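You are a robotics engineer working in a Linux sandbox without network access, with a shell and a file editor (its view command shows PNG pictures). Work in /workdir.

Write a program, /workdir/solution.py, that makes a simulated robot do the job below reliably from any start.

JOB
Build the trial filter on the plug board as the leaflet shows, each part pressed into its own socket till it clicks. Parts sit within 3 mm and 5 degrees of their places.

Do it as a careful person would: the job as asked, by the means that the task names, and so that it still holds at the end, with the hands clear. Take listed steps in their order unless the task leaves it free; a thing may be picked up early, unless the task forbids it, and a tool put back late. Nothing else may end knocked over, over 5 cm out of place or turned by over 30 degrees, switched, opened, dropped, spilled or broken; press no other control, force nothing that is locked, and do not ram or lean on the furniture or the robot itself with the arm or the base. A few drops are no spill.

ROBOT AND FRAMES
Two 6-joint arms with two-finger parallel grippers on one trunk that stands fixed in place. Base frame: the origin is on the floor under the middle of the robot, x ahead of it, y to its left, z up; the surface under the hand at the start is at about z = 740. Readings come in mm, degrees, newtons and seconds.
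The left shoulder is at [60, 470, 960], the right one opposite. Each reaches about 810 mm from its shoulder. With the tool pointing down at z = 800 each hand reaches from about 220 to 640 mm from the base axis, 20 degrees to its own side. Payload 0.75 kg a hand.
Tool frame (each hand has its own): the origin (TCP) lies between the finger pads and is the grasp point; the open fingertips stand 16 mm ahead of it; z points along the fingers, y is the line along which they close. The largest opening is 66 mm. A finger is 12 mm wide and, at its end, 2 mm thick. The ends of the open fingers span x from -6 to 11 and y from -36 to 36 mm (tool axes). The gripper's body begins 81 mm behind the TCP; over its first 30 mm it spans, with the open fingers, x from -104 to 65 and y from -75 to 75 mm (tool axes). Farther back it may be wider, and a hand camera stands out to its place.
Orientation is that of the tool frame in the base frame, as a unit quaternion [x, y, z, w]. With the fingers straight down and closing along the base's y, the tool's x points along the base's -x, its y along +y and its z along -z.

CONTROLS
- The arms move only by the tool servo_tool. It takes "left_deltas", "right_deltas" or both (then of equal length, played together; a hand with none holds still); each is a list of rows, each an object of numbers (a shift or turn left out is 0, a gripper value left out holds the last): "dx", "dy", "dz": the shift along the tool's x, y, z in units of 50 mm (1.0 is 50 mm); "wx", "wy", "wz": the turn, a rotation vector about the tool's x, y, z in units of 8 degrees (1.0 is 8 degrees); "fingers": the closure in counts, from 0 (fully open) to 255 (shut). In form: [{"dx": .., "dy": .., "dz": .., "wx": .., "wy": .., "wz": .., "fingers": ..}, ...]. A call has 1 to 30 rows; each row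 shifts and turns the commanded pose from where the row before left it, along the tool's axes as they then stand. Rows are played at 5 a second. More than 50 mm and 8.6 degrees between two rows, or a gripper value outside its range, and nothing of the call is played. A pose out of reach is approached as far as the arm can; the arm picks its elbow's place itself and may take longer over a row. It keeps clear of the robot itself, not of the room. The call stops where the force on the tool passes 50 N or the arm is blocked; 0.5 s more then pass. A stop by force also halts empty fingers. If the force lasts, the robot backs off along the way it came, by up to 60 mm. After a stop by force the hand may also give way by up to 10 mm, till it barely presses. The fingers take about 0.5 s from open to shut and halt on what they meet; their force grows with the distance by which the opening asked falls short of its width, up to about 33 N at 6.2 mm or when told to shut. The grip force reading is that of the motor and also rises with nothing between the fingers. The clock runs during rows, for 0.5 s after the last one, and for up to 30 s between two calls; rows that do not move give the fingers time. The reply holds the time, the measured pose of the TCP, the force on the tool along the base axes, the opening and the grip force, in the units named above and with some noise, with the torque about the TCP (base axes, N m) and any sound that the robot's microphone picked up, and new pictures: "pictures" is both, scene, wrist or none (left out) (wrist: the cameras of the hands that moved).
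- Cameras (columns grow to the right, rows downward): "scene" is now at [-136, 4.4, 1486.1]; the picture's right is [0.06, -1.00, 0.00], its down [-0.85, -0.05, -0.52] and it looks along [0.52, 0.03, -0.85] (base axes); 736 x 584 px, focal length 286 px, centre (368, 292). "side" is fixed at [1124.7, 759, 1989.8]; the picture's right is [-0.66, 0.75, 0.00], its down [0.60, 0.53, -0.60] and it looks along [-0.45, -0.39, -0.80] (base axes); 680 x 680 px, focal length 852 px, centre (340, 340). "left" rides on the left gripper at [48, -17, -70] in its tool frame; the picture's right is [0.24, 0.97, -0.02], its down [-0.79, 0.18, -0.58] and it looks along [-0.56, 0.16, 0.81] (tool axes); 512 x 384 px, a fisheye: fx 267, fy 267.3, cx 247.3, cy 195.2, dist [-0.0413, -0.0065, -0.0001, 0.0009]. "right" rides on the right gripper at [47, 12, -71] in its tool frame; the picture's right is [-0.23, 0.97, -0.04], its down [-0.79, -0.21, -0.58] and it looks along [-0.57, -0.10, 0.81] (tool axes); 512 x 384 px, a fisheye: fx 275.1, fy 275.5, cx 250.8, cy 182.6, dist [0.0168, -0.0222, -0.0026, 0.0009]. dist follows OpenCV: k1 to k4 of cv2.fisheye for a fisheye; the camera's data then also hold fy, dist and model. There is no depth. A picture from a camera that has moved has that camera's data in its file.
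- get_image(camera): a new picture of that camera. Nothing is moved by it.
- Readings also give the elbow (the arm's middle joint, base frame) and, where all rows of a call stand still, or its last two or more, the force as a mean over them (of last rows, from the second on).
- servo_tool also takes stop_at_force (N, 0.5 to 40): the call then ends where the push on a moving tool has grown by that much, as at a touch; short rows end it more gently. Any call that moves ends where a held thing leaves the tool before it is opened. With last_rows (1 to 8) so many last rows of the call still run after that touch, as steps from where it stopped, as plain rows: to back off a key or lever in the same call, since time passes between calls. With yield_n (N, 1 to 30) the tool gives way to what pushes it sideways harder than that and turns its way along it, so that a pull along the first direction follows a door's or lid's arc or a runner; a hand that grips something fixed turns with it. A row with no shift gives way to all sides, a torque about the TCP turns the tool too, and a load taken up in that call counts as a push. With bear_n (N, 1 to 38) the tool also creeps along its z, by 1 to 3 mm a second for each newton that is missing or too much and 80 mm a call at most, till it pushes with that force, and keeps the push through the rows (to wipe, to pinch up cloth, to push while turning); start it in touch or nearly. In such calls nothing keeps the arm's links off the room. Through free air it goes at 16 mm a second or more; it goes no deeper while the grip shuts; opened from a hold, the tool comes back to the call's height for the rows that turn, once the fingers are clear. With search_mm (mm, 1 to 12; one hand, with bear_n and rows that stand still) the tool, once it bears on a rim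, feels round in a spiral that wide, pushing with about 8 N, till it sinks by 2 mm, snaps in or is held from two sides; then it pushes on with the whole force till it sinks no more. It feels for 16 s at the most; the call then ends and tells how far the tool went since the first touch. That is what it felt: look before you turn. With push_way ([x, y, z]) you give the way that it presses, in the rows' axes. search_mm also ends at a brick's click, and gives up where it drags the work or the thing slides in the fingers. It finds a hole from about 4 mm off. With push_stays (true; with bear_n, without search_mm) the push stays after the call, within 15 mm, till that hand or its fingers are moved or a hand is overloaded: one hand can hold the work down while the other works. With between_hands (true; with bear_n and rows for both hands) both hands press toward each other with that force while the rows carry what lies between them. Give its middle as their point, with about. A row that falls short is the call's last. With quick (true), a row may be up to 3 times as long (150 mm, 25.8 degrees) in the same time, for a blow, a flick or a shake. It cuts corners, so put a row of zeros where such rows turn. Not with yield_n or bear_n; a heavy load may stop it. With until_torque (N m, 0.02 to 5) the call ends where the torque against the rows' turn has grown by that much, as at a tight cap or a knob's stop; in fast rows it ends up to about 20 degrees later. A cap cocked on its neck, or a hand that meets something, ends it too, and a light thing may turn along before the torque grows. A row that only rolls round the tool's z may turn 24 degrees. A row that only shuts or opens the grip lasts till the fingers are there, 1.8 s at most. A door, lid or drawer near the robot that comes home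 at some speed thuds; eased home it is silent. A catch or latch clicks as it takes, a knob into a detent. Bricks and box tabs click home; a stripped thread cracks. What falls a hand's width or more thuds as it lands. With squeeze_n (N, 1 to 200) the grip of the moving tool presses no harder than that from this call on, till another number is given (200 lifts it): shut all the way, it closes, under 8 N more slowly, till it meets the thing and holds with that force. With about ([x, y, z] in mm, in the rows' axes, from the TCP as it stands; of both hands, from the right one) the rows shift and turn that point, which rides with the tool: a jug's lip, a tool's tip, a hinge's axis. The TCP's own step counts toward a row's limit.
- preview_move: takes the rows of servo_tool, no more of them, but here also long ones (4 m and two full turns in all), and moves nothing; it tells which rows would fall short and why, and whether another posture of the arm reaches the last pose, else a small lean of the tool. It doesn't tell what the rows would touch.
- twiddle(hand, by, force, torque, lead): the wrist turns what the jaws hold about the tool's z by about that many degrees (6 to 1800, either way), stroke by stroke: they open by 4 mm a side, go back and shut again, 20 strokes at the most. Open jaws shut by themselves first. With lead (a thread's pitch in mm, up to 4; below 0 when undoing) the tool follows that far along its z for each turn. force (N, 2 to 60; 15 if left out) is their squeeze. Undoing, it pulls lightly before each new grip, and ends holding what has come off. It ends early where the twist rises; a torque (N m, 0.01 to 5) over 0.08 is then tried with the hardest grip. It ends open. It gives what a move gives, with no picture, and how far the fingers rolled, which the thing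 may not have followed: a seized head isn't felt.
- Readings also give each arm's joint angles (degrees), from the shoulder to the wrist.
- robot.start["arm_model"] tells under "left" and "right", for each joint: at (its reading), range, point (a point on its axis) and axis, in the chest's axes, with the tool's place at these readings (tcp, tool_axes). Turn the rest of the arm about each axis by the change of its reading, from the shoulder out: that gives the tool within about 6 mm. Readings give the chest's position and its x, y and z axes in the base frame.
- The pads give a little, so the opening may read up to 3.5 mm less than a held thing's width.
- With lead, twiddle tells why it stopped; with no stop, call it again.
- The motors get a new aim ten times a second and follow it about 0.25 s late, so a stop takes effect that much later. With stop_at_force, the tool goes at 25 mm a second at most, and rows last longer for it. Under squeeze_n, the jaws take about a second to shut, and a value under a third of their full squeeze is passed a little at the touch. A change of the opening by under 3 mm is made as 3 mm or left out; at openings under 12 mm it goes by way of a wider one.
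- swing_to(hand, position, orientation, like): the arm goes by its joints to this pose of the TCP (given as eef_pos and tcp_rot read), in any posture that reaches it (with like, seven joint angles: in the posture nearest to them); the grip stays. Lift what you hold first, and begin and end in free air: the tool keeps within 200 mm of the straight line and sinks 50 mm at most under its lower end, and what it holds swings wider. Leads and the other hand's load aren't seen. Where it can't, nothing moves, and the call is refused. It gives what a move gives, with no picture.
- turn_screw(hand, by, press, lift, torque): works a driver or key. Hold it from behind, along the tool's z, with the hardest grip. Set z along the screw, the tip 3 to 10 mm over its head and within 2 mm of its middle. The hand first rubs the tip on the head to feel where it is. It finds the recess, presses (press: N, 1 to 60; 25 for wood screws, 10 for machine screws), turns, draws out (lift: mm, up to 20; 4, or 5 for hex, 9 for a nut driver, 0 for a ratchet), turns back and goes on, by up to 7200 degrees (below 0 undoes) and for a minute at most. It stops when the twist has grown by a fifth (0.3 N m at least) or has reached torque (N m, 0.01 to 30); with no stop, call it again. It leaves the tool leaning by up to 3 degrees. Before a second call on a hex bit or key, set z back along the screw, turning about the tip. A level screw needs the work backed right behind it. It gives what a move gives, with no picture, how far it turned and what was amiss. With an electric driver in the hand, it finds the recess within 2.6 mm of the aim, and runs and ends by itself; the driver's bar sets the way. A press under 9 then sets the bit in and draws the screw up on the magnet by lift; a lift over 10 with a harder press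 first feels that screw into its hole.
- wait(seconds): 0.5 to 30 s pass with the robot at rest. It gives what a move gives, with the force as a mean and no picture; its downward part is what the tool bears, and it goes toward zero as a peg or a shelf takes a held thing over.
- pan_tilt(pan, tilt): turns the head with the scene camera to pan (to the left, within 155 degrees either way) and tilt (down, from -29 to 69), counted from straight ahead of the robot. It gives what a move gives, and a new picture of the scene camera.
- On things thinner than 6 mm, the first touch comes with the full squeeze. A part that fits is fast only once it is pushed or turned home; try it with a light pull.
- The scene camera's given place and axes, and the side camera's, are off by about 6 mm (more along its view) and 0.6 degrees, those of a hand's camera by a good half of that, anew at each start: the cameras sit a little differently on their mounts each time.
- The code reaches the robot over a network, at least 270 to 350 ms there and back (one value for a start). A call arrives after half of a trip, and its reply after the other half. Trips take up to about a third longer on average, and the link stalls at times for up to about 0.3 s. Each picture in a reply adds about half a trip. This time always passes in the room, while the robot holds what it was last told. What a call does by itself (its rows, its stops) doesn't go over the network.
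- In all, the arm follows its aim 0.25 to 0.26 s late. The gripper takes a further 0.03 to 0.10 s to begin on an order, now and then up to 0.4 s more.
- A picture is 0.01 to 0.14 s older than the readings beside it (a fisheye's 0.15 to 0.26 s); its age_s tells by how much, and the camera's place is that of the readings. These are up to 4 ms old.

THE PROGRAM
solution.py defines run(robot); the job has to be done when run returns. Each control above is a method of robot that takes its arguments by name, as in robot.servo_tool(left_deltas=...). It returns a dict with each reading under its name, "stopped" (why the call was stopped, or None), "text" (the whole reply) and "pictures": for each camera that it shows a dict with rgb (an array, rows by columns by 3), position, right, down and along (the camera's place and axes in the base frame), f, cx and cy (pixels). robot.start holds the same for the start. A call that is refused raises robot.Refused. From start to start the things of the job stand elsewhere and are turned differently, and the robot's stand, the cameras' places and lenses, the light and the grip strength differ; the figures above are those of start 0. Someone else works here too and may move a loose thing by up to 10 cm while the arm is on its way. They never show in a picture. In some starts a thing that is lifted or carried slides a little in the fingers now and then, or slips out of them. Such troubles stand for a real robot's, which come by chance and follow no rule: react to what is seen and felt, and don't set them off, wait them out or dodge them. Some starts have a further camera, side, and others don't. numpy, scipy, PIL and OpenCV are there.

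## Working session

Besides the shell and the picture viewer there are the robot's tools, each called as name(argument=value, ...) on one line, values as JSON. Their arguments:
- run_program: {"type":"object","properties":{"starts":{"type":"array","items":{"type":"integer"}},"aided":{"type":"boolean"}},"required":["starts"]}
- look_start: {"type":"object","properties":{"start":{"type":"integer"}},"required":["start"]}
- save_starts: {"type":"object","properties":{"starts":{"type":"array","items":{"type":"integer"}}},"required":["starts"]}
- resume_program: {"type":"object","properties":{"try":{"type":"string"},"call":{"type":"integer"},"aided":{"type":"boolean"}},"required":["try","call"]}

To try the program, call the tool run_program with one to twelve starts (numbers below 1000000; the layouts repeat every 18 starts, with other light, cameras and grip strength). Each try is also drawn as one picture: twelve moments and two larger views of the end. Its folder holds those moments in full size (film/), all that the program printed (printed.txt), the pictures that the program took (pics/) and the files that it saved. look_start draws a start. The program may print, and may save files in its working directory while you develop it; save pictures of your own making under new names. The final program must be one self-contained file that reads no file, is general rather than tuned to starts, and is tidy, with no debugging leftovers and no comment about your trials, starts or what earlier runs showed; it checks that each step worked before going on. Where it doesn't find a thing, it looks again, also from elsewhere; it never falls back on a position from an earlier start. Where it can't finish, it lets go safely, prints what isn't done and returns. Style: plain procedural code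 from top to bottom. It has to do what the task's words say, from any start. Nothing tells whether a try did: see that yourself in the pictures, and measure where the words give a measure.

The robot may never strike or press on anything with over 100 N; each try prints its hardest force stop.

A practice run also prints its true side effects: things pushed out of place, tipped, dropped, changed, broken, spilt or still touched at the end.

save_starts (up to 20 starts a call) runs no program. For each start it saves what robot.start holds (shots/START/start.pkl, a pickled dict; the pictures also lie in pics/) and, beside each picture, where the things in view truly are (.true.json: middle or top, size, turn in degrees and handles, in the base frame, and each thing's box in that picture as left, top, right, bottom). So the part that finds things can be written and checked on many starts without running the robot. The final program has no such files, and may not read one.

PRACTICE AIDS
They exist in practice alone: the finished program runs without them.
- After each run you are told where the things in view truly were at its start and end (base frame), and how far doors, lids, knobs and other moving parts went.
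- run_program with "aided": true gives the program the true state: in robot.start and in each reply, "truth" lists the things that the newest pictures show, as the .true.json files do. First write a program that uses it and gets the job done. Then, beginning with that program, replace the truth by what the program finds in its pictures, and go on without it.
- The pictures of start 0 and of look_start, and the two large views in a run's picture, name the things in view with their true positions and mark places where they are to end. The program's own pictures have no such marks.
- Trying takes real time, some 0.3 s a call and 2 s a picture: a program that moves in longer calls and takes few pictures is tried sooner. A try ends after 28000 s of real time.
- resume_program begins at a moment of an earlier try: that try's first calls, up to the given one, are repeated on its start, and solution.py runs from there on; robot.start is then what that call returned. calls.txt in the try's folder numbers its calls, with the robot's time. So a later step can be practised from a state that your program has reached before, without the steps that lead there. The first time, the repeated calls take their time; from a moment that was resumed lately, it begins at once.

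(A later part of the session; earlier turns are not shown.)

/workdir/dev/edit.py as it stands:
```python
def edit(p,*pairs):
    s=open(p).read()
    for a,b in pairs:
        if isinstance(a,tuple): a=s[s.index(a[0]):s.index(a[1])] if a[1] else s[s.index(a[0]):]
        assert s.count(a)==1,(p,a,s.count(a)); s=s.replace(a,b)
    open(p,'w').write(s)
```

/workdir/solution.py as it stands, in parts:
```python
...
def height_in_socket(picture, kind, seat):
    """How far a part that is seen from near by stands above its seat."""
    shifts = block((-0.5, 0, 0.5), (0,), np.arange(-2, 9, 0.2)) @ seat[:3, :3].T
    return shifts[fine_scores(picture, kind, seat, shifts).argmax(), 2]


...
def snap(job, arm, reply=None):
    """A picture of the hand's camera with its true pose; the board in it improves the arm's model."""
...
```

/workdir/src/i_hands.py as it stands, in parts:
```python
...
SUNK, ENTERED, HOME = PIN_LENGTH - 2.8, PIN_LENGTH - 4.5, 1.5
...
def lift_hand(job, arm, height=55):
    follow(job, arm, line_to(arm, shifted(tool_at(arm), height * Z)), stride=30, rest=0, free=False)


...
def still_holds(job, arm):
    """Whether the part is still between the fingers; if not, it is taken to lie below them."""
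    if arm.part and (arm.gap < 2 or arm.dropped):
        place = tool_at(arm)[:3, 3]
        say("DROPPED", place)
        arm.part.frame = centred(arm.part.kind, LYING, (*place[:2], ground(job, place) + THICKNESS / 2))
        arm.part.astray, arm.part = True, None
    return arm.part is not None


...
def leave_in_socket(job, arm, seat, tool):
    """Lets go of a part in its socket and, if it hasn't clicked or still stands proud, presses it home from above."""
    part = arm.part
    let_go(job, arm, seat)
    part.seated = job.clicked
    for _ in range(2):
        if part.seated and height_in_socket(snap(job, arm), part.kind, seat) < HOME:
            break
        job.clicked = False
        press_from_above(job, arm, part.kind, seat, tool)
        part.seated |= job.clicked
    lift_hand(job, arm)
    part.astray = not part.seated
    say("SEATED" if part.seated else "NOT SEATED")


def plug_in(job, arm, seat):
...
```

View /workdir/m.png

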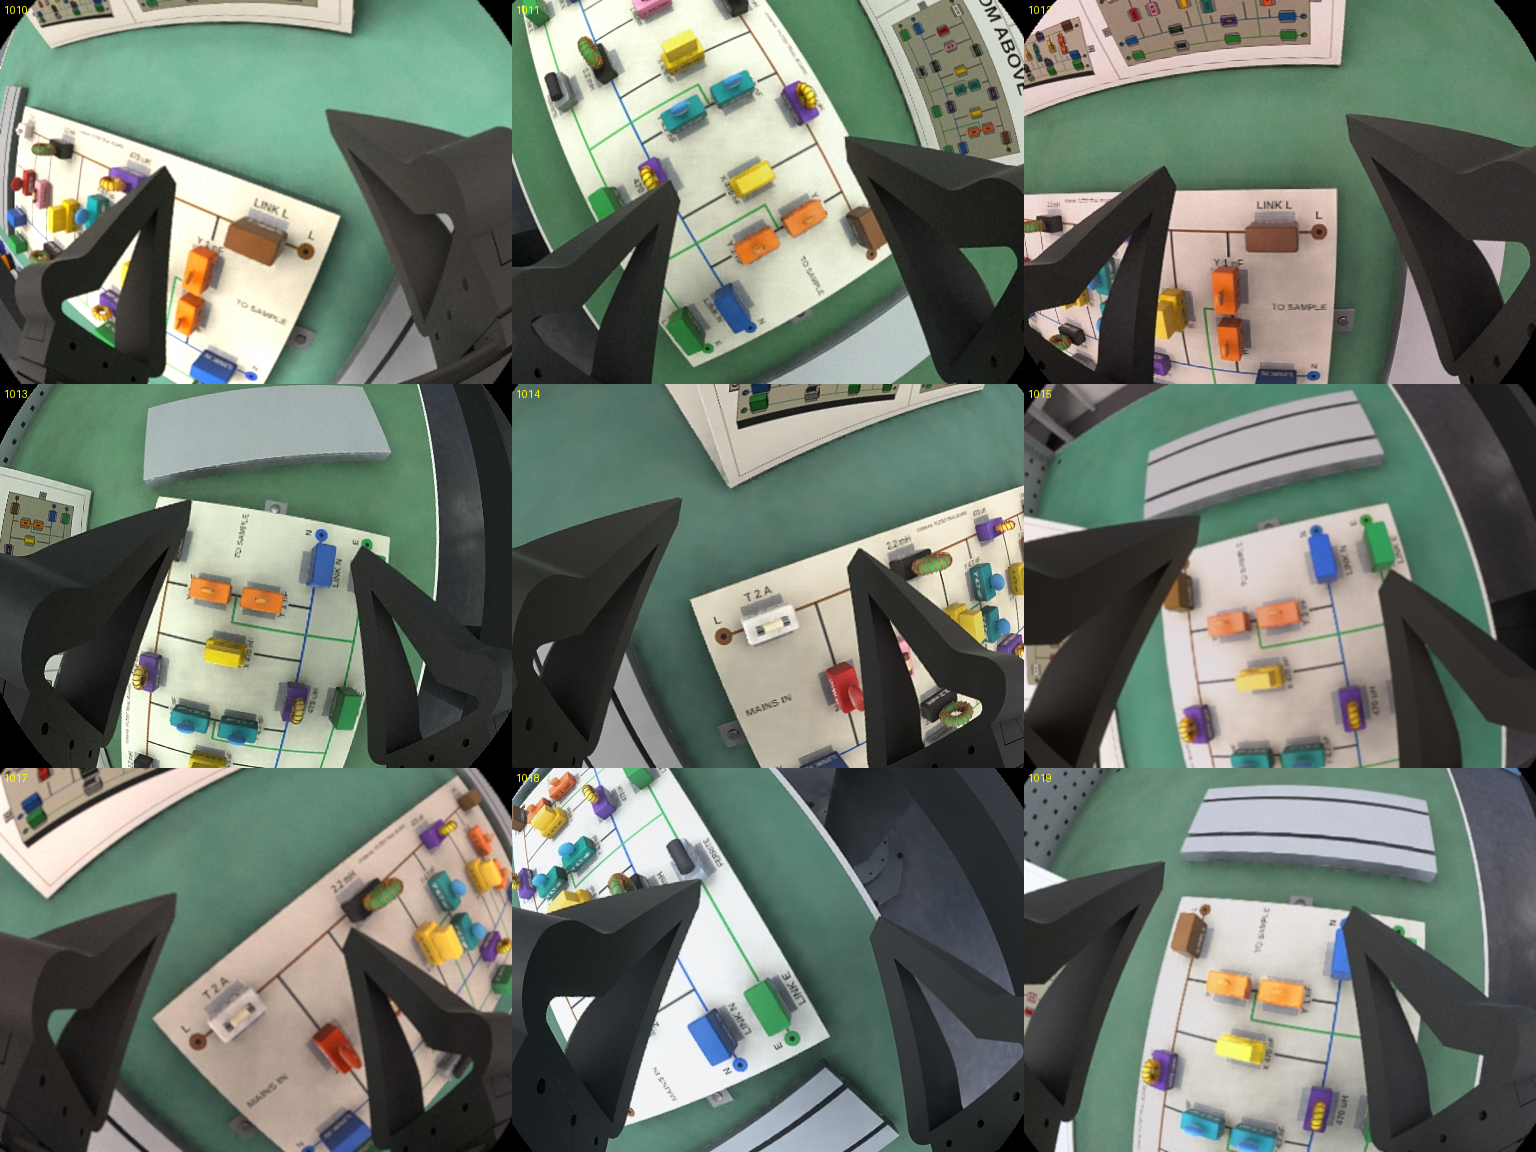

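```bash
cd /workdir && cat runs/029_start*/calls.txt | awk '{$1="";$2="";print}' | sort | uniq -c; cat runs/029_start1010/pics/740_right.json; echo; cat src/h_look.py | grep -v -E "^\s*(say|note)\(" | sed -n 1,75p; grep -n "^def " src/c_board.py src/e_see.py src/a_geom.py | cut -d: -f3-
```

```text
    179   s get_image
      9   s pan_tilt
   5897   s servo_tool
     24   s swing_to
{"position": [573.3, -239.3, 959.8], "right": [0.2938, -0.8934, -0.3398], "down": [-0.9296, -0.3499, 0.1163], "along": [-0.2228, 0.2818, -0.9333], "f": 285.7, "cx": 256.5, "cy": 201.0, "fy": 286.1, "dist": [-0.0349, -0.0137, -0.0036, 0.001], "model": "fisheye", "age_s": 0.224}


# ---------------------------------------------------------------- going about and looking

def travel(job, arm, goal, then=(), **options):
    """Takes an arm through free air to these joint angles and on along a path; the other arm makes way."""
    for other in job.arms:
        if other is not arm and goal is not PARKED and np.abs(other.joints - PARKED).max() > 0.2:
            travel(job, other, PARKED)
    path = route(job, arm, arm.joints, goal, max(arm.gap, options.get("gap", 0)))
    return follow(job, arm, [*path, *then], stride=45 if arm.part else 70, **options)


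def look_from(job, arm, joints):
    return snap(job, arm, travel(job, arm, joints, rest=2, pictures="wrist", gap=WIDE_OPEN))


def look_at(job, place, distance, arms=None, near=None, unlike=()):
    """A picture of a place from above, by the arm that can do it best, from elsewhere than some other pictures."""
    best = (np.inf, None, None)
    for arm in arms or job.arms:
        joints, eyes, costs = viewpoints(job, arm, place, distance)
        costs += 0.2 * np.linalg.norm((joints - (arm.joints if near is None else near))[:, 3:], axis=1)
        costs += 0.3 * (np.abs(arm.joints - PARKED).max() < 0.2)
        for picture in unlike:
            costs += 2 * np.exp(-np.sum((eyes - picture["pose"][:3, 3]) ** 2, 1) / (0.4 * distance) ** 2)
        best = min(best, (costs.min(), arm, joints[costs.argmin()]), key=first_of)
    return look_from(job, *best[1:]) if best[0] < TOO_COSTLY else None


def learn_arm(job, arm):
    """Learns an arm's true geometry from views of the board in many postures. Tells whether that worked."""
    visited = []
    for distance in (330, 300, 260, 220, 280, 200, 260, 220, 300, 240, 330, 200):
        joints, _, costs = viewpoints(job, arm, np.array([arm.side * 140, -45, 0]), distance)
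        if visited:
            costs -= 0.8 * np.linalg.norm((joints[:, None] - visited) * (2, 2, 2, 2, 2, 1), axis=2).min(1).clip(0, 1.5)
        costs += strain(1.08 * joints) + 0.1 * np.linalg.norm(joints - arm.joints, axis=1)
        if costs.min() > TOO_COSTLY or len(arm.views) >= 8:
            break
        visited.append(joints[costs.argmin()])
        job.pictures.append(look_from(job, arm, visited[-1]))
    return len(arm.views) >= 6


def get_bearings(job):
    """Finds the board with the head's camera and then with the hands'. Tells whether that worked."""
    for arm in job.arms:
        follow(job, arm, [PARKED])
    for pan, tilt in ((0, 58), (20, 50), (-20, 66)):
        board, match = find_board(job.robot.pan_tilt(pan=pan, tilt=tilt)["pictures"]["scene"], ROUGH_BOARD_HEIGHT)
        for arm in job.arms:
            arm.base = arm.stated_base = inverse(board)
            arm.views, arm.zero, arm.mount = [], np.zeros(6), arm.stated_mount
        if match > 0.3 and all(learn_arm(job, arm) for arm in job.arms):
            return True
    return False


def survey(job):
    """Looks over the whole bench, each time from elsewhere, and finds the racks, the leaflet and the loose parts."""
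    half = (100, -165), (290, -150), (470, -140), (470, 30), (450, 200), (280, 190), (280, 20), (95, 135), (110, -20)
    places = np.array([(side * x, y, TABLE) for side in (1, -1) for x, y in half])
    earlier = job.pictures if job.racks else []
    job.pictures = list(filter(None, (look_at(job, place, 250, unlike=earlier) for place in places)))
    job.mat = np.median([p["mat"] - p["pads"] for p in job.pictures if p["pads"] is not None] or [job.mat], 0)
    for picture in job.pictures:
        develop(job, picture)
    find_furniture(job, job.pictures)
    loose = [part for part in job.parts if not part.seated]
    taken = [middle_of(part.kind, part.frame) for part in job.parts if part.seated]
    for part, (_, frame) in zip(loose, sightings(job, job.pictures, [part.kind for part in loose], taken)):
        part.frame, part.inspected = frame, False


def in_holes(frame):
def board_print():
def level_grid(box, step, height=0.0):
def band_pass(image, fine, coarse):
def shade(picture):
def find_board(picture, height):
def board_stripes():
def match_stripes(picture, grey, camera, reach):
def peaks(curves, shifts):
def rough_cameras(picture, grey, camera):
def camera_over_board(picture, guess, rough=False):
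def plug_edges(height):
def behind(eye, points, solid, margin=0.0):
def rim_of(solid, eye, count):
def outline(kind, eye):
def tones_of(rgb):
def edges_of(tones):
def doubled(normals):
def contrast(a, b):
def likeness(tones, colour, leeway=1.0):
def colour_costs(tones, usual):
def rough_scores(picture, kind, frame, shifts):
def fine_scores(picture, kind, frame, shifts):
def centred(kind, axes, place):
def middle_of(kind, frame):
def spun(kind, frame, angle):
def best_pose(pictures, kind, frames, shifts, scorer):
def score_of(pictures, kind, frame):
def plug_colour(pictures, kind, frame):
def match_edges(picture, kind, frame, reach):
def refine(pictures, kind, frame, weight, prior=None):
def refine_resting(pictures, kind, frame):
def close_outline(kind, eye):
def held_pose(picture, kind, expected):
def height_in_socket(picture, kind, seat):
def within(box, points, margin=0.0):
def tones_at(picture, points):
def develop(job, picture):
def view_quality(picture, points):
def best_views(pictures, place, count):
def bench_map(pictures, grid):
def find_oblong(pale, grid, half, allowed, angles, open_back=False):
def find_furniture(job, pictures):
def on_rack(job, points, margin=0.0):
def ground(job, place, margin=0.0):
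def blots(job, pictures, kinds):
def stances(job, kind, place):
def sighting(job, pictures, kind, place, up=None, enough=SURE):
def leaning(job, pictures, kind, place):
def sightings(job, pictures, kinds, taken=()):
def first_of(items):
def unit(v):
def rotation(vector):
def turn(axis, degrees):
def rotation_vector(matrix):
def pose(axes=None, place=(0, 0, 0)):
def inverse(frame):
def apply(frame, points):
def shifted(frames, shifts):
def apart(a, b):
def between(a, b, share):
def nudged(frame, step):
def camera_pose(picture):
def lens_curve(picture, angle):
def project(picture, points):
def sample(image, pixels, outside=0):
def in_view(picture, pixels, margin=4):
def fit_pose(misses, start, prior, weight, spread, rounds=4):
def offset(frame, reference):
def doubt(millimetres, degrees, axes=np.eye(3)):
```

```bash
cd /workdir && grep -v -E "^\s*(say|note)\(" src/j_job.py; sed -n 1,30p solution.py
```

```text
# ---------------------------------------------------------------- the job

def make_move(job, move, plan, seat):
    """Takes a close look at the part, plans the move anew and makes it; looks for the part if it gets away."""
    part = move.part
    if not part.inspected:
        part.astray = not locate(job, move)
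        move = None if part.astray else plan(job, part, seat)
    part.inspected = False
    if move and pick(job, move):
        if move.rest is None:
            plug_in(job, move.arm, seat)
        else:
            lay_down(job, move.arm, move.rest)
    if part.astray:
        part.astray = False
        search(job, part)


def clear_away(job, parts, seat):
    """Takes the first of these parts that a hand can get at out of the way. Tells whether there was one."""
    for part in parts:
        move = plan_aside(job, part, seat)
        if move:
            make_move(job, move, plan_aside, seat)
            return True
    return False


def loose_parts(job):
    return [part for part in job.parts if not part.seated and part.frame is not None]


def neighbours(job, frames, reach):
    """The loose parts within reach of any of these poses, nearest first."""
    gaps = [(min(np.linalg.norm((middle_of(part.kind, part.frame) - frame[:3, 3])[:2]) for frame in frames), part)
            for part in loose_parts(job)]
    return [part for gap, part in sorted(gaps, key=first_of) if gap < reach]


def fill_socket(job, index):
    """Moves parts till this socket holds its own, or till nothing more can be tried."""
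    kind, seat = SOCKETS[index][1], SEATS[index]
    surveys = 0
    for _ in range(14):
        wanted = [part for part in loose_parts(job) if part.kind == kind]
        on_board = [part for part in wanted if within(BOARD_BOX, middle_of(kind, part.frame))]
        move = cheapest(plan_move(job, part, seat) for part in on_board) or cheapest(
            plan_move(job, part, seat) for part in wanted)
        if move:
            in_the_way = [part for part in neighbours(job, [seat], 50) if part.frame[2, 3] > -8]
            if not clear_away(job, [part for part in in_the_way if part is not move.part], seat):
                make_move(job, move, plan_move, seat)
            if move.part.seated:
                job.filled[index] = move.part
                return
            continue
        near = neighbours(job, [seat] + [part.frame for part in wanted], 110) if wanted and surveys else []
        if not clear_away(job, [part for part in near if part.kind != kind], seat):
            if surveys == 2:
                break
            surveys += 1
            survey(job)


def fill_sockets(job, sockets):
    """Fills these sockets, checks them by sight, and tries once more any that are empty. Tells whether all are full."""
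    for _ in range(2):
        for index in sockets:
            if index not in job.filled:
                fill_socket(job, index)
        check_sockets(job)
        if all(index in job.filled for index in sockets):
            return True
    return False


def build_filter(job):
    """Fills the sockets of each of the leaflet's steps, and begins a step only when the one before is complete."""
    order = socket_order(job)
    for step in sorted({socket[0] for socket in SOCKETS}):
        if not fill_sockets(job, [index for index in order if SOCKETS[index][0] <= step]):
            break


def withdraw(job):
    """Lays down what a hand may still hold and takes both hands clear of the bench."""
    for arm in job.arms:
        try:
            put_away(job, arm)
            travel(job, arm, PARKED)
        except job.robot.Refused as refusal:
            print(f"The {arm.name} hand couldn't be taken clear:", refusal)


def run(robot):
    parts = [SimpleNamespace(kind=kind, frame=None, seated=False, astray=False, inspected=False, detours=0,
                             failures=[]) for _, kind, *_ in SOCKETS]
    job = SimpleNamespace(robot=robot, arms=[new_arm(robot.start, name) for name in HANDS], parts=parts, filled={},
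                          racks=[], leaflet=pose(place=(0, 100, TABLE)), pictures=[], clicked=False, mat=USUAL_MAT)
    try:
        if get_bearings(job):
            survey(job)
            build_filter(job)
        else:
            print("The plug board wasn't found.")
    except robot.Refused as refusal:
        print("The robot refused a move:", refusal)
    withdraw(job)
    for index, (step, kind, x, y, _) in enumerate(SOCKETS):
        if index not in job.filled:
            print(f"Not done: the {kind} of step {step} isn't in its socket at ({x}, {y}) mm on the board.")
"""Builds the trial filter on the plug board.

The head's camera finds the board, and views of its print then teach each arm its true geometry. The hands' cameras
survey the bench for the parts. Socket by socket, in the leaflet's order, a part is looked at closely, picked up, laid
down for a better grip if need be, measured between the fingers, felt into its holes and pressed till it clicks.

Lengths are in mm and forces in N. Joint angles are in radians, other angles in degrees.
"""

from types import SimpleNamespace

import cv2
import numpy as np
from scipy import ndimage
from scipy.optimize import linear_sum_assignment, minimize
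from scipy.spatial.transform import Rotation

HANDS = ("left", "right")
X, Y, Z = np.eye(3)


# ---------------------------------------------------------------- poses (4 x 4, mm)

def first_of(items):
    return items[0]


def unit(v):
    v = np.asarray(v, float)
    return v / np.maximum(np.linalg.norm(v, axis=-1, keepdims=True), 1e-12)
```

```bash
cd /workdir && python3 - <<'E'
import sys; sys.path.insert(0,'dev')
from edit import edit
edit('src/i_hands.py',
("""        say("DROPPED", place)
""","""        say("DROPPED", place)
        print(f"The {arm.part.kind} slipped out of the {arm.name} hand.")
"""),
("""        part.seated |= job.clicked
    lift_hand(job, arm)
""","""        part.seated |= job.clicked
    else:
        if part.seated and height_in_socket(snap(job, arm), part.kind, seat) >= HOME:
            print(f"The {part.kind} has clicked, but still seems to stand proud of its socket.")
    lift_hand(job, arm)
"""))
E
rm -rf src_ctx8_b; cp -r src src_ctx8_b; python3 dev/final.py; cp solution.py final_v3.py; diff final_v2.py final_v3.py; grep -n "^def snap" -A32 solution.py; grep -n "^def develop" -A16 solution.py; grep -n "^def camera_over_board" -A28 solution.py; grep -n "^def refine(" -A22 solution.py; grep -n "^def camera_pose" -A4 solution.py
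```

```text
unused globals {'_'}
UNDEFINED in withdraw {'refusal'}
UNDEFINED in run {'refusal'}
2039 lines; long: []
1738a1739
>         print(f"The {arm.part.kind} slipped out of the {arm.name} hand.")
1892a1894,1896
>     else:
>         if part.seated and height_in_socket(snap(job, arm), part.kind, seat) >= HOME:
>             print(f"The {part.kind} has clicked, but still seems to stand proud of its socket.")
1243:def snap(job, arm, reply=None):
1244-    """A picture of the hand's camera with its true pose; the board in it improves the arm's model."""
1245-    picture = (reply or job.robot.get_image(camera=arm.name))["pictures"][arm.name]
1246-    camera, known, count = camera_over_board(picture, tool_at(arm) @ arm.mount, rough=len(arm.views) < 5)
1247-    if count:
1248-        scatter = np.linalg.inv(known + doubt(30, 10)) + np.linalg.inv(doubt(0.1, 0.03))
1249-        arm.views.append((arm.joints, camera, scatter))
1250-        calibrate(arm, 3 if len(arm.views) < 12 else 1)
1251-    reckoned = tool_at(arm) @ arm.mount
1252-    picture["pose"] = nudged(reckoned, np.linalg.solve(known + doubt(0.5, 0.12), known @ offset(camera, reckoned)))
1253-    picture["tool"] = picture["pose"] @ inverse(arm.mount)
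1254-    picture["gap"] = arm.gap
1255-    develop(job, picture)
1256-    return picture
1257-
1258-
1259-# ---------------------------------------------------------------- where a hand can safely be
1260-
1261-JOINT_ROOM = np.radians([(-120, -50, 20, -170, 8, -173), (130, 69.6, 160, 170, 114, 173)])
1262-JOINT_EASE = np.radians([2, 0.8, 4, 4, 4, 3])
1263-PARKED = np.radians([-10, -10, 100, 0, 90, 0])
1264-# Costs grow steeply near limits and obstacles; a touch counts as 1. Nothing costlier than this is tried.
1265-TOO_COSTLY = 12.0
1266-
1267-
1268-def box_round(frame, solid, margin=0.0):
1269-    low, high = solid.min(0), solid.max(0)
1270-    return frame @ pose(place=(low + high) / 2), (high - low) / 2 + margin
1271-
1272-
1273-def part_boxes(kind, frame):
1274-    return [box_round(frame, solid) for solid in [np.concatenate(PINS), *solids_of(kind)[2:]]]
1275-
882:def develop(job, picture):
883-    """Gives a picture its tones, edges and clear pixels, and the tone that the board's grey has in its light."""
884-    picture["tones"] = tones_of(picture["rgb"])
885-    picture["edges"], picture["clear"] = edges_of(picture["tones"]), clear_view(picture)
886-    bench = level_grid(BENCH_BOX, 10, TABLE)
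887-    mat = tones_at(picture, bench[~within((-240, 240, -150, 999), bench) & within(BENCH_BOX, bench, -12)])
888-    pads = tones_at(picture, np.concatenate([apply(seat, block((-8, 0, 8), (-11, 11), (0,))) for seat in SEATS]))
889-    picture["pads"] = np.median(pads, 0) if len(pads) > 30 else None
890-    picture["mat"] = job.mat + USUAL_GREY
891-    if len(mat) > 30:
892-        picture["mat"] = np.median(mat[mat[:, 0] < np.percentile(mat[:, 0], 15) + 0.1], 0)
893-    picture["grey"] = (picture["mat"] - job.mat).astype(np.float32)
894-
895-
896-def view_quality(picture, points):
897-    """How closely and how steeply a picture shows these points; 0 where it doesn't."""
898-    local = apply(inverse(picture["pose"]), points)
445:def camera_over_board(picture, guess, rough=False):
446-    """The camera's pose in the board's frame, its information matrix and the count of matches."""
447-    grey = shade(picture)
448-    best = (guess, np.zeros((6, 6)), 0)
449-    for camera in rough_cameras(picture, grey, guess) if rough else [guess]:
450-        for reach, spread in ((12, 3), (8, 1.5), (5, 0.8), (3, 0.4), (3, 0.25)):
451-            points, seen, normal = match_stripes(picture, grey, camera, reach)
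452-
453-            def misses(trial):
454-                return np.sum((project(picture, apply(inverse(trial), points)) - seen) * normal, 1)
455-
456-            camera, known = fit_pose(misses, camera, guess, doubt(15, 3) if rough else doubt(3, 0.8), spread)
457-        count = np.sum(np.abs(misses(camera)) < 0.45)
458-        if count > max(best[2], 24 if rough else 17, 0.62 * len(points)):
459-            best = (camera, known, count)
460-    return best
461-
462-
463-# ---------------------------------------------------------------- the shapes of parts and fingers
464-
465-TABLE = -25.0
466-WIDE_OPEN = 66.0
467-# A finger's sections in the tool's frame: z, the span in x, and the thickness.
468-FINGER = np.array([(-75, -21, 23, 28), (-50, -21, 23, 28), (-5, -9, 12.5, 9.8), (16, -2.5, 8.5, 1.6)])
469-WIDTH, THICKNESS, PIN_LENGTH = 34.0, 17.0, 15.0
470-
471-
472-def block(x, y, z):
473-    """The corners of a box with these spans."""
784:def refine(pictures, kind, frame, weight, prior=None):
785-    """The pose near this one whose edges fit the pictures best; weight tells how firm the prior is."""
786-    prior = frame if prior is None else prior
787-    views = [inverse(picture["pose"]) for picture in pictures]
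788-    for reach, spread in ((3, 1.5), (2, 0.9), (1.2, 0.7)):
789-        matches = [match_edges(picture, kind, frame, reach) for picture in pictures]
790-
791-        def misses(trial):
792-            return np.concatenate([np.sum((project(picture, apply(view @ trial, points)) - found) * across, 1)
793-                                   for picture, view, (points, found, across) in zip(pictures, views, matches)])
794-
795-        frame, _ = fit_pose(misses, frame, prior, weight, spread, rounds=3)
796-    return frame
797-
798-
799-def refine_resting(pictures, kind, frame):
800-    """The pose near this one, at the same level, that fits the pictures best, after its score."""
801-    shifts = level_grid((-3, 3.1, -3, 3.1), 0.75).reshape(-1, 3)
802-    frame = best_pose(pictures, kind, [spun(kind, frame, angle) for angle in (-6, -3, 0, 3, 6)], shifts, fine_scores)
803-    exact = refine(pictures, kind, frame, RESTING)
804-    return max((score_of(pictures, kind, exact), exact), (score_of(pictures, kind, frame) - 0.03, frame), key=first_of)
805-
806-
85:def camera_pose(picture):
86-    axes = np.array([picture["right"], picture["down"], picture["along"]], float).T
87-    left, _, right = np.linalg.svd(axes)
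88-    return pose(left @ right, picture["position"])
89-
```

run_program(starts=[1020,1021,1022,1023,1024,1025,1026,1027,1028,1029])

```text
start 1020: the program ran to its end; ended at 1742 s after 712 calls; force stops 0; side effects: none; picture: runs/030_start1020/film.png
truly, at the start (base frame, mm): fuse plug middle [293.0, -455.0, 755.0], turned 81.0 degrees; large choke middle [411.0, -407.0, 755.0], turned -58.0 degrees; small choke middle [582.0, 156.0, 755.0], turned -44.0 degrees; line link middle [456.0, 506.0, 755.0], turned 21.0 degrees; neutral link middle [394.0, -461.0, 755.0], turned 75.0 degrees; large choke middle [692.0, 383.0, 755.0], turned 121.0 degrees; small choke middle [293.0, 484.0, 755.0], turned -81.0 degrees; neutral link middle [606.0, -272.0, 755.0], turned -130.0 degrees; earth link middle [374.0, 538.0, 755.0], turned 93.0 degrees; ferrite plug middle [297.0, -212.0, 755.0], turned -28.0 degrees; earth link middle [292.0, 278.0, 755.0], turned 30.0 degrees; earth link middle [373.0, 474.0, 755.0], turned -28.0 degrees; varistor plug middle [323.0, -397.0, 755.0], turned -82.0 degrees; resistor plug middle [523.0, 272.0, 755.0], turned -107.0 degrees; film capacitor middle [578.0, -403.0, 755.0], turned 136.0 degrees; film capacitor middle [526.0, 495.0, 755.0], turned 54.0 degrees
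truly, at the end (base frame, mm): fuse plug middle [515.0, 207.0, 777.0], turned 89.0 degrees; large choke middle [512.0, 87.0, 790.0], turned 89.0 degrees; small choke middle [378.0, -31.0, 785.0], turned 89.0 degrees; line link middle [507.0, -154.0, 779.0], turned 89.0 degrees; neutral link middle [383.0, 210.0, 779.0], turned 89.0 degrees; large choke middle [380.0, 90.0, 790.0], turned 89.0 degrees; small choke middle [510.0, -34.0, 785.0], turned 89.0 degrees; neutral link middle [375.0, -151.0, 779.0], turned 89.0 degrees; earth link middle [337.0, 210.0, 779.0], turned 89.0 degrees; ferrite plug middle [334.0, 90.0, 781.0], turned 89.0 degrees; earth link middle [332.0, -30.0, 779.0], turned 89.0 degrees; earth link middle [329.0, -150.0, 779.0], turned 89.0 degrees; varistor plug middle [448.0, 172.0, 785.0], turned -1.0 degrees; resistor plug middle [447.0, 124.0, 778.0], turned -1.0 degrees; film capacitor middle [445.0, 52.0, 784.0], turned -1.0 degrees; film capacitor middle [443.0, -68.0, 784.0], turned -1.0 degrees

start 1021: the program ran to its end; ended at 1651 s after 690 calls; force stops 0; side effects: none; picture: runs/030_start1021/film.png
truly, at the start (base frame, mm): fuse plug middle [608.0, -248.0, 752.0], turned 152.0 degrees; large choke middle [704.0, -435.0, 752.0], turned 63.0 degrees; small choke middle [721.0, 374.0, 752.0], turned -122.0 degrees; line link middle [599.0, 425.0, 752.0], turned 53.0 degrees; neutral link middle [392.0, -277.0, 752.0], turned -175.0 degrees; large choke middle [697.0, 227.0, 752.0], turned 90.0 degrees; small choke middle [334.0, 389.0, 752.0], turned 71.0 degrees; neutral link middle [293.0, -208.0, 752.0], turned 167.0 degrees; earth link middle [482.0, 416.0, 752.0], turned -2.0 degrees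; ferrite plug middle [304.0, -283.0, 752.0], turned 60.0 degrees; earth link middle [255.0, 94.0, 752.0], turned 70.0 degrees; earth link middle [515.0, 243.0, 752.0], turned 68.0 degrees; varistor plug middle [478.0, -276.0, 752.0], turned -102.0 degrees; resistor plug middle [611.0, 222.0, 752.0], turned -95.0 degrees; film capacitor middle [296.0, -493.0, 752.0], turned 73.0 degrees; film capacitor middle [440.0, 242.0, 752.0], turned 102.0 degrees
truly, at the end (base frame, mm): fuse plug middle [529.0, 157.0, 775.0], turned 91.0 degrees; large choke middle [531.0, 37.0, 787.0], turned 91.0 degrees; small choke middle [533.0, -83.0, 783.0], turned 91.0 degrees; line link middle [535.0, -203.0, 777.0], turned 91.0 degrees; neutral link middle [403.0, -205.0, 776.0], turned 91.0 degrees; large choke middle [399.0, 35.0, 787.0], turned 91.0 degrees; small choke middle [401.0, -86.0, 782.0], turned 91.0 degrees; neutral link middle [397.0, 155.0, 777.0], turned 91.0 degrees; earth link middle [357.0, -206.0, 777.0], turned -89.0 degrees; ferrite plug middle [353.0, 34.0, 777.0], turned 91.0 degrees; earth link middle [351.0, 154.0, 776.0], turned 91.0 degrees; earth link middle [355.0, -86.0, 776.0], turned 91.0 degrees; varistor plug middle [463.0, 120.0, 783.0], turned 1.0 degrees; resistor plug middle [464.0, 72.0, 775.0], turned 1.0 degrees; film capacitor middle [467.0, -120.0, 781.0], turned -179.0 degrees; film capacitor middle [465.0, 0.0, 781.0], turned 1.0 degrees

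start 1022: the program ran to its end; ended at 1640 s after 665 calls; force stops 0; side effects: none; picture: runs/030_start1022/film.png
truly, at the start (base frame, mm): fuse plug middle [545.0, -316.0, 740.0], turned -134.0 degrees; large choke middle [285.0, -329.0, 740.0], turned -18.0 degrees; small choke middle [292.0, 16.0, 740.0], turned -150.0 degrees; line link middle [677.0, 202.0, 740.0], turned -130.0 degrees; neutral link middle [374.0, -327.0, 740.0], turned 4.0 degrees; large choke middle [602.0, 394.0, 740.0], turned 15.0 degrees; small choke middle [309.0, 424.0, 740.0], turned 13.0 degrees; neutral link middle [387.0, -515.0, 740.0], turned -61.0 degrees; earth link middle [280.0, 326.0, 740.0], turned 10.0 degrees; ferrite plug middle [460.0, -524.0, 740.0], turned -82.0 degrees; earth link middle [699.0, 350.0, 740.0], turned -4.0 degrees; earth link middle [507.0, 434.0, 740.0], turned -124.0 degrees; varistor plug middle [720.0, -376.0, 740.0], turned -153.0 degrees; resistor plug middle [654.0, 276.0, 740.0], turned -41.0 degrees; film capacitor middle [330.0, -431.0, 740.0], turned 172.0 degrees; film capacitor middle [422.0, 437.0, 740.0], turned 59.0 degrees
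truly, at the end (base frame, mm): fuse plug middle [542.0, 119.0, 763.0], turned 93.0 degrees; large choke middle [416.0, -9.0, 775.0], turned 93.0 degrees; small choke middle [555.0, -121.0, 770.0], turned 93.0 degrees; line link middle [561.0, -241.0, 765.0], turned 93.0 degrees; neutral link middle [409.0, 111.0, 764.0], turned 93.0 degrees; large choke middle [548.0, -2.0, 775.0], turned 93.0 degrees; small choke middle [423.0, -129.0, 770.0], turned 93.0 degrees; neutral link middle [429.0, -248.0, 765.0], turned 93.0 degrees; earth link middle [377.0, -131.0, 765.0], turned 93.0 degrees; ferrite plug middle [370.0, -12.0, 765.0], turned 93.0 degrees; earth link middle [363.0, 109.0, 765.0], turned 93.0 degrees; earth link middle [383.0, -251.0, 765.0], turned 93.0 degrees; varistor plug middle [477.0, 79.0, 771.0], turned 3.0 degrees; resistor plug middle [480.0, 31.0, 763.0], turned 3.0 degrees; film capacitor middle [484.0, -41.0, 769.0], turned 3.0 degrees; film capacitor middle [490.0, -161.0, 769.0], turned -177.0 degrees

start 1023: the program ran to its end; ended at 1561 s after 637 calls; force stops 0; side effects: none; picture: runs/030_start1023/film.png
truly, at the start (base frame, mm): fuse plug middle [293.0, -169.0, 751.0], turned 125.0 degrees; large choke middle [722.0, -200.0, 751.0], turned 111.0 degrees; small choke middle [446.0, 320.0, 753.0], turned -64.0 degrees; line link middle [610.0, 520.0, 751.0], turned 41.0 degrees; neutral link middle [627.0, -164.0, 751.0], turned -29.0 degrees; large choke middle [300.0, 463.0, 751.0], turned 2.0 degrees; small choke middle [307.0, 140.0, 751.0], turned -21.0 degrees; neutral link middle [376.0, -382.0, 751.0], turned 138.0 degrees; earth link middle [491.0, 497.0, 751.0], turned -83.0 degrees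; ferrite plug middle [302.0, -343.0, 751.0], turned -180.0 degrees; earth link middle [399.0, 562.0, 751.0], turned -132.0 degrees; earth link middle [608.0, 255.0, 751.0], turned -22.0 degrees; varistor plug middle [382.0, -185.0, 751.0], turned 168.0 degrees; resistor plug middle [614.0, 40.0, 751.0], turned 61.0 degrees; film capacitor middle [678.0, -322.0, 751.0], turned 119.0 degrees; film capacitor middle [712.0, 412.0, 751.0], turned -173.0 degrees
truly, at the end (base frame, mm): fuse plug middle [553.0, 249.0, 773.0], turned 90.0 degrees; large choke middle [421.0, 129.0, 786.0], turned 90.0 degrees; small choke middle [421.0, 9.0, 781.0], turned 90.0 degrees; line link middle [553.0, -112.0, 775.0], turned 90.0 degrees; neutral link middle [421.0, -112.0, 776.0], turned 90.0 degrees; large choke middle [553.0, 129.0, 786.0], turned 90.0 degrees; small choke middle [553.0, 9.0, 781.0], turned 90.0 degrees; neutral link middle [421.0, 249.0, 776.0], turned -90.0 degrees; earth link middle [375.0, -112.0, 776.0], turned 90.0 degrees; ferrite plug middle [375.0, 129.0, 777.0], turned 90.0 degrees; earth link middle [375.0, 249.0, 775.0], turned -90.0 degrees; earth link middle [375.0, 9.0, 775.0], turned 90.0 degrees; varistor plug middle [487.0, 212.0, 781.0], turned 0.0 degrees; resistor plug middle [487.0, 164.0, 774.0], turned 0.0 degrees; film capacitor middle [486.0, -28.0, 780.0], turned 180.0 degrees; film capacitor middle [487.0, 92.0, 780.0], turned 0.0 degrees

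start 1024: the program ran to its end; ended at 1733 s after 717 calls; force stops 0; side effects: none; picture: runs/030_start1024/film.png
truly, at the start (base frame, mm): fuse plug middle [451.0, -404.0, 751.0], turned -120.0 degrees; large choke middle [358.0, -371.0, 751.0], turned 79.0 degrees; small choke middle [241.0, 342.0, 751.0], turned 58.0 degrees; line link middle [626.0, 570.0, 751.0], turned -91.0 degrees; neutral link middle [657.0, -184.0, 751.0], turned 54.0 degrees; large choke middle [501.0, 556.0, 751.0], turned -135.0 degrees; small choke middle [377.0, 606.0, 751.0], turned -121.0 degrees; neutral link middle [520.0, -410.0, 751.0], turned 33.0 degrees; earth link middle [252.0, 428.0, 751.0], turned -45.0 degrees; ferrite plug middle [259.0, -130.0, 751.0], turned -17.0 degrees; earth link middle [245.0, 520.0, 751.0], turned -156.0 degrees; earth link middle [244.0, 474.0, 751.0], turned 125.0 degrees; varistor plug middle [554.0, -310.0, 751.0], turned 155.0 degrees; resistor plug middle [617.0, 381.0, 751.0], turned -161.0 degrees; film capacitor middle [239.0, -21.0, 751.0], turned -31.0 degrees; film capacitor middle [619.0, 454.0, 751.0], turned 91.0 degrees
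truly, at the end (base frame, mm): fuse plug middle [495.0, 280.0, 773.0], turned 90.0 degrees; large choke middle [362.0, 161.0, 785.0], turned 90.0 degrees; small choke middle [361.0, 40.0, 781.0], turned 90.0 degrees; line link middle [492.0, -80.0, 775.0], turned 90.0 degrees; neutral link middle [360.0, -79.0, 775.0], turned 90.0 degrees; large choke middle [494.0, 160.0, 786.0], turned 90.0 degrees; small choke middle [493.0, 40.0, 781.0], turned 90.0 degrees; neutral link middle [363.0, 281.0, 775.0], turned -90.0 degrees; earth link middle [315.0, -79.0, 775.0], turned -90.0 degrees; ferrite plug middle [316.0, 162.0, 776.0], turned 90.0 degrees; earth link middle [315.0, 41.0, 775.0], turned -90.0 degrees; earth link middle [317.0, 281.0, 776.0], turned -90.0 degrees; varistor plug middle [428.0, 244.0, 781.0], turned 0.0 degrees; resistor plug middle [428.0, 196.0, 773.0], turned 0.0 degrees; film capacitor middle [428.0, 125.0, 779.0], turned 0.0 degrees; film capacitor middle [427.0, 5.0, 779.0], turned 0.0 degrees

start 1025: the program ran to its end; ended at 1664 s after 694 calls; force stops 0; side effects: none; picture: runs/030_start1025/film.png
truly, at the start (base frame, mm): fuse plug middle [452.0, -103.0, 752.0], turned -165.0 degrees; large choke middle [622.0, -307.0, 750.0], turned 91.0 degrees; small choke middle [410.0, 605.0, 750.0], turned 109.0 degrees; line link middle [346.0, 406.0, 750.0], turned 9.0 degrees; neutral link middle [601.0, -97.0, 750.0], turned 88.0 degrees; large choke middle [448.0, 400.0, 752.0], turned -98.0 degrees; small choke middle [751.0, 559.0, 750.0], turned -9.0 degrees; neutral link middle [312.0, -240.0, 750.0], turned -174.0 degrees; earth link middle [691.0, 411.0, 750.0], turned 152.0 degrees;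 ferrite plug middle [319.0, 159.0, 750.0], turned -84.0 degrees; earth link middle [289.0, 444.0, 750.0], turned 47.0 degrees; earth link middle [519.0, 413.0, 750.0], turned -96.0 degrees; varistor plug middle [425.0, -315.0, 750.0], turned -177.0 degrees; resistor plug middle [623.0, 162.0, 750.0], turned -108.0 degrees; film capacitor middle [679.0, -218.0, 750.0], turned -106.0 degrees; film capacitor middle [664.0, 626.0, 750.0], turned -141.0 degrees
truly, at the end (base frame, mm): fuse plug middle [555.0, 334.0, 772.0], turned 91.0 degrees; large choke middle [556.0, 214.0, 785.0], turned 91.0 degrees; small choke middle [558.0, 94.0, 781.0], turned 91.0 degrees; line link middle [559.0, -27.0, 774.0], turned 91.0 degrees; neutral link middle [427.0, -28.0, 774.0], turned 91.0 degrees; large choke middle [424.0, 213.0, 785.0], turned 91.0 degrees; small choke middle [426.0, 92.0, 780.0], turned 91.0 degrees; neutral link middle [423.0, 332.0, 774.0], turned -89.0 degrees; earth link middle [380.0, 92.0, 774.0], turned 91.0 degrees; ferrite plug middle [378.0, 212.0, 775.0], turned 91.0 degrees; earth link middle [377.0, 332.0, 774.0], turned -89.0 degrees; earth link middle [381.0, -28.0, 774.0], turned 91.0 degrees; varistor plug middle [489.0, 297.0, 780.0], turned 1.0 degrees; resistor plug middle [490.0, 249.0, 773.0], turned 1.0 degrees; film capacitor middle [490.0, 177.0, 779.0], turned -179.0 degrees; film capacitor middle [492.0, 57.0, 780.0], turned 1.0 degrees

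start 1026: the program ran to its end; ended at 1599 s after 661 calls; force stops 0; side effects: none; picture: runs/030_start1026/film.png
truly, at the start (base frame, mm): fuse plug middle [323.0, -105.0, 749.0], turned -90.0 degrees; large choke middle [481.0, -290.0, 749.0], turned -82.0 degrees; small choke middle [334.0, 402.0, 749.0], turned 122.0 degrees; line link middle [243.0, 550.0, 749.0], turned 3.0 degrees; neutral link middle [638.0, -251.0, 749.0], turned -30.0 degrees; large choke middle [635.0, 494.0, 749.0], turned 34.0 degrees; small choke middle [468.0, 473.0, 774.0], turned -179.0 degrees; neutral link middle [257.0, -1.0, 749.0], turned -14.0 degrees; earth link middle [693.0, 383.0, 749.0], turned 128.0 degrees; ferrite plug middle [557.0, -108.0, 749.0], turned 38.0 degrees; earth link middle [275.0, 193.0, 749.0], turned 151.0 degrees; earth link middle [416.0, 619.0, 749.0], turned -162.0 degrees; varistor plug middle [573.0, 91.0, 749.0], turned 155.0 degrees; resistor plug middle [311.0, 626.0, 749.0], turned 89.0 degrees; film capacitor middle [501.0, -101.0, 749.0], turned -108.0 degrees; film capacitor middle [483.0, 404.0, 749.0], turned -11.0 degrees
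truly, at the end (base frame, mm): fuse plug middle [515.0, 328.0, 771.0], turned 90.0 degrees; large choke middle [383.0, 209.0, 784.0], turned -90.0 degrees; small choke middle [383.0, 89.0, 779.0], turned 90.0 degrees; line link middle [515.0, -32.0, 773.0], turned 90.0 degrees; neutral link middle [383.0, 329.0, 774.0], turned -90.0 degrees; large choke middle [515.0, 208.0, 784.0], turned 90.0 degrees; small choke middle [515.0, 88.0, 779.0], turned -90.0 degrees; neutral link middle [383.0, -31.0, 773.0], turned 90.0 degrees; earth link middle [337.0, -32.0, 773.0], turned 90.0 degrees; ferrite plug middle [337.0, 209.0, 774.0], turned 90.0 degrees; earth link middle [337.0, 89.0, 773.0], turned 90.0 degrees; earth link middle [337.0, 328.0, 773.0], turned -90.0 degrees; varistor plug middle [449.0, 292.0, 779.0], turned 0.0 degrees; resistor plug middle [449.0, 244.0, 771.0], turned 0.0 degrees; film capacitor middle [449.0, 172.0, 778.0], turned 0.0 degrees; film capacitor middle [449.0, 52.0, 778.0], turned 0.0 degrees
The large choke slipped out of the right hand.
The ferrite slipped out of the right hand.

start 1027: the program ran to its end; ended at 1643 s after 661 calls; force stops 0; side effects: none; picture: runs/030_start1027/film.png
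truly, at the start (base frame, mm): fuse plug middle [522.0, -448.0, 756.0], turned 65.0 degrees; large choke middle [693.0, -242.0, 756.0], turned -5.0 degrees; small choke middle [680.0, 361.0, 756.0], turned 72.0 degrees; line link middle [604.0, 51.0, 756.0], turned 78.0 degrees; neutral link middle [333.0, -251.0, 756.0], turned -164.0 degrees; large choke middle [560.0, 247.0, 756.0], turned -10.0 degrees; small choke middle [527.0, 440.0, 756.0], turned -133.0 degrees; neutral link middle [372.0, -306.0, 775.0], turned -174.0 degrees; earth link middle [591.0, 330.0, 756.0], turned 123.0 degrees; ferrite plug middle [612.0, -146.0, 756.0], turned -71.0 degrees; earth link middle [354.0, 504.0, 756.0], turned -119.0 degrees; earth link middle [298.0, 260.0, 756.0], turned 84.0 degrees; varistor plug middle [604.0, -62.0, 756.0], turned -84.0 degrees; resistor plug middle [420.0, 481.0, 756.0], turned 5.0 degrees; film capacitor middle [287.0, -311.0, 756.0], turned 11.0 degrees; film capacitor middle [233.0, 285.0, 756.0], turned 167.0 degrees
truly, at the end (base frame, mm): fuse plug middle [490.0, 198.0, 779.0], turned 96.0 degrees; large choke middle [371.0, 66.0, 791.0], turned 96.0 degrees; small choke middle [515.0, -41.0, 786.0], turned 96.0 degrees; line link middle [528.0, -161.0, 780.0], turned 96.0 degrees; neutral link middle [359.0, 184.0, 780.0], turned -84.0 degrees; large choke middle [503.0, 79.0, 790.0], turned 96.0 degrees; small choke middle [384.0, -54.0, 786.0], turned 96.0 degrees; neutral link middle [396.0, -174.0, 780.0], turned 96.0 degrees; earth link middle [351.0, -179.0, 780.0], turned -84.0 degrees; ferrite plug middle [326.0, 60.0, 782.0], turned 96.0 degrees; earth link middle [313.0, 179.0, 780.0], turned -84.0 degrees; earth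 link middle [338.0, -60.0, 780.0], turned 96.0 degrees; varistor plug middle [429.0, 155.0, 786.0], turned 6.0 degrees; resistor plug middle [433.0, 107.0, 779.0], turned 6.0 degrees; film capacitor middle [453.0, -84.0, 784.0], turned -174.0 degrees; film capacitor middle [441.0, 36.0, 785.0], turned 6.0 degrees

start 1028: the program ran to its end; ended at 1567 s after 643 calls; force stops 0; side effects: none; picture: runs/030_start1028/film.png
truly, at the start (base frame, mm): fuse plug middle [304.0, -514.0, 758.0], turned 157.0 degrees; large choke middle [263.0, -338.0, 758.0], turned -1.0 degrees; small choke middle [688.0, 399.0, 758.0], turned -118.0 degrees; line link middle [623.0, 356.0, 758.0], turned 2.0 degrees; neutral link middle [674.0, -411.0, 758.0], turned -149.0 degrees; large choke middle [368.0, 398.0, 758.0], turned -105.0 degrees; small choke middle [330.0, 229.0, 758.0], turned -72.0 degrees; neutral link middle [476.0, -280.0, 758.0], turned -78.0 degrees; earth link middle [328.0, 476.0, 758.0], turned -11.0 degrees; ferrite plug middle [272.0, 3.0, 758.0], turned 171.0 degrees; earth link middle [567.0, 201.0, 758.0], turned -1.0 degrees; earth link middle [446.0, 231.0, 758.0], turned 121.0 degrees; varistor plug middle [384.0, -451.0, 758.0], turned -117.0 degrees; resistor plug middle [482.0, 456.0, 758.0], turned -139.0 degrees; film capacitor middle [400.0, -281.0, 760.0], turned 1.0 degrees; film capacitor middle [252.0, 135.0, 758.0], turned -131.0 degrees
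truly, at the end (base frame, mm): fuse plug middle [491.0, 160.0, 781.0], turned 92.0 degrees; large choke middle [363.0, 35.0, 793.0], turned 92.0 degrees; small choke middle [499.0, -81.0, 789.0], turned 92.0 degrees; line link middle [504.0, -201.0, 783.0], turned 92.0 degrees; neutral link middle [372.0, -205.0, 782.0], turned 92.0 degrees; large choke middle [495.0, 40.0, 793.0], turned 92.0 degrees; small choke middle [367.0, -85.0, 789.0], turned 92.0 degrees; neutral link middle [359.0, 155.0, 783.0], turned 92.0 degrees; earth link middle [313.0, 153.0, 783.0], turned -88.0 degrees; ferrite plug middle [317.0, 33.0, 784.0], turned 92.0 degrees; earth link middle [326.0, -207.0, 783.0], turned -88.0 degrees; earth link middle [322.0, -87.0, 783.0], turned 92.0 degrees; varistor plug middle [426.0, 121.0, 788.0], turned 2.0 degrees; resistor plug middle [428.0, 73.0, 781.0], turned 2.0 degrees; film capacitor middle [435.0, -119.0, 787.0], turned -178.0 degrees; film capacitor middle [430.0, 1.0, 787.0], turned 2.0 degrees

start 1029: the program ran to its end; ended at 1813 s after 723 calls; force stops 0; side effects: none; picture: runs/030_start1029/film.png
truly, at the start (base frame, mm): fuse plug middle [280.0, -262.0, 758.0], turned 177.0 degrees; large choke middle [458.0, -400.0, 758.0], turned 99.0 degrees; small choke middle [295.0, 222.0, 758.0], turned -47.0 degrees; line link middle [295.0, 288.0, 758.0], turned -17.0 degrees; neutral link middle [651.0, -264.0, 758.0], turned 147.0 degrees; large choke middle [285.0, 412.0, 758.0], turned -156.0 degrees; small choke middle [300.0, 154.0, 758.0], turned 161.0 degrees; neutral link middle [621.0, -422.0, 758.0], turned 13.0 degrees; earth link middle [605.0, 216.0, 758.0], turned -120.0 degrees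; ferrite plug middle [298.0, -40.0, 758.0], turned -8.0 degrees; earth link middle [332.0, 505.0, 758.0], turned 37.0 degrees; earth link middle [726.0, 273.0, 758.0], turned 66.0 degrees; varistor plug middle [412.0, -235.0, 758.0], turned 74.0 degrees; resistor plug middle [700.0, 406.0, 758.0], turned -102.0 degrees; film capacitor middle [296.0, -126.0, 758.0], turned 11.0 degrees; film capacitor middle [528.0, 279.0, 758.0], turned -94.0 degrees
truly, at the end (base frame, mm): fuse plug middle [536.0, 210.0, 780.0], turned 89.0 degrees; large choke middle [401.0, 92.0, 792.0], turned 89.0 degrees; small choke middle [531.0, -31.0, 788.0], turned 89.0 degrees; line link middle [529.0, -151.0, 782.0], turned 89.0 degrees; neutral link middle [397.0, -148.0, 782.0], turned 89.0 degrees; large choke middle [534.0, 90.0, 792.0], turned 89.0 degrees; small choke middle [399.0, -28.0, 788.0], turned 89.0 degrees; neutral link middle [404.0, 212.0, 782.0], turned 89.0 degrees; earth link middle [351.0, -147.0, 782.0], turned 89.0 degrees; ferrite plug middle [355.0, 93.0, 783.0], turned 89.0 degrees; earth link middle [358.0, 213.0, 782.0], turned 89.0 degrees; earth link middle [353.0, -28.0, 782.0], turned 89.0 degrees; varistor plug middle [469.0, 174.0, 788.0], turned -1.0 degrees; resistor plug middle [468.0, 127.0, 780.0], turned 179.0 degrees; film capacitor middle [464.0, -65.0, 786.0], turned 179.0 degrees; film capacitor middle [467.0, 55.0, 786.0], turned -1.0 degrees
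The resistor slipped out of the left hand.
The earth link slipped out of the left hand.
The earth link slipped out of the left hand.
```

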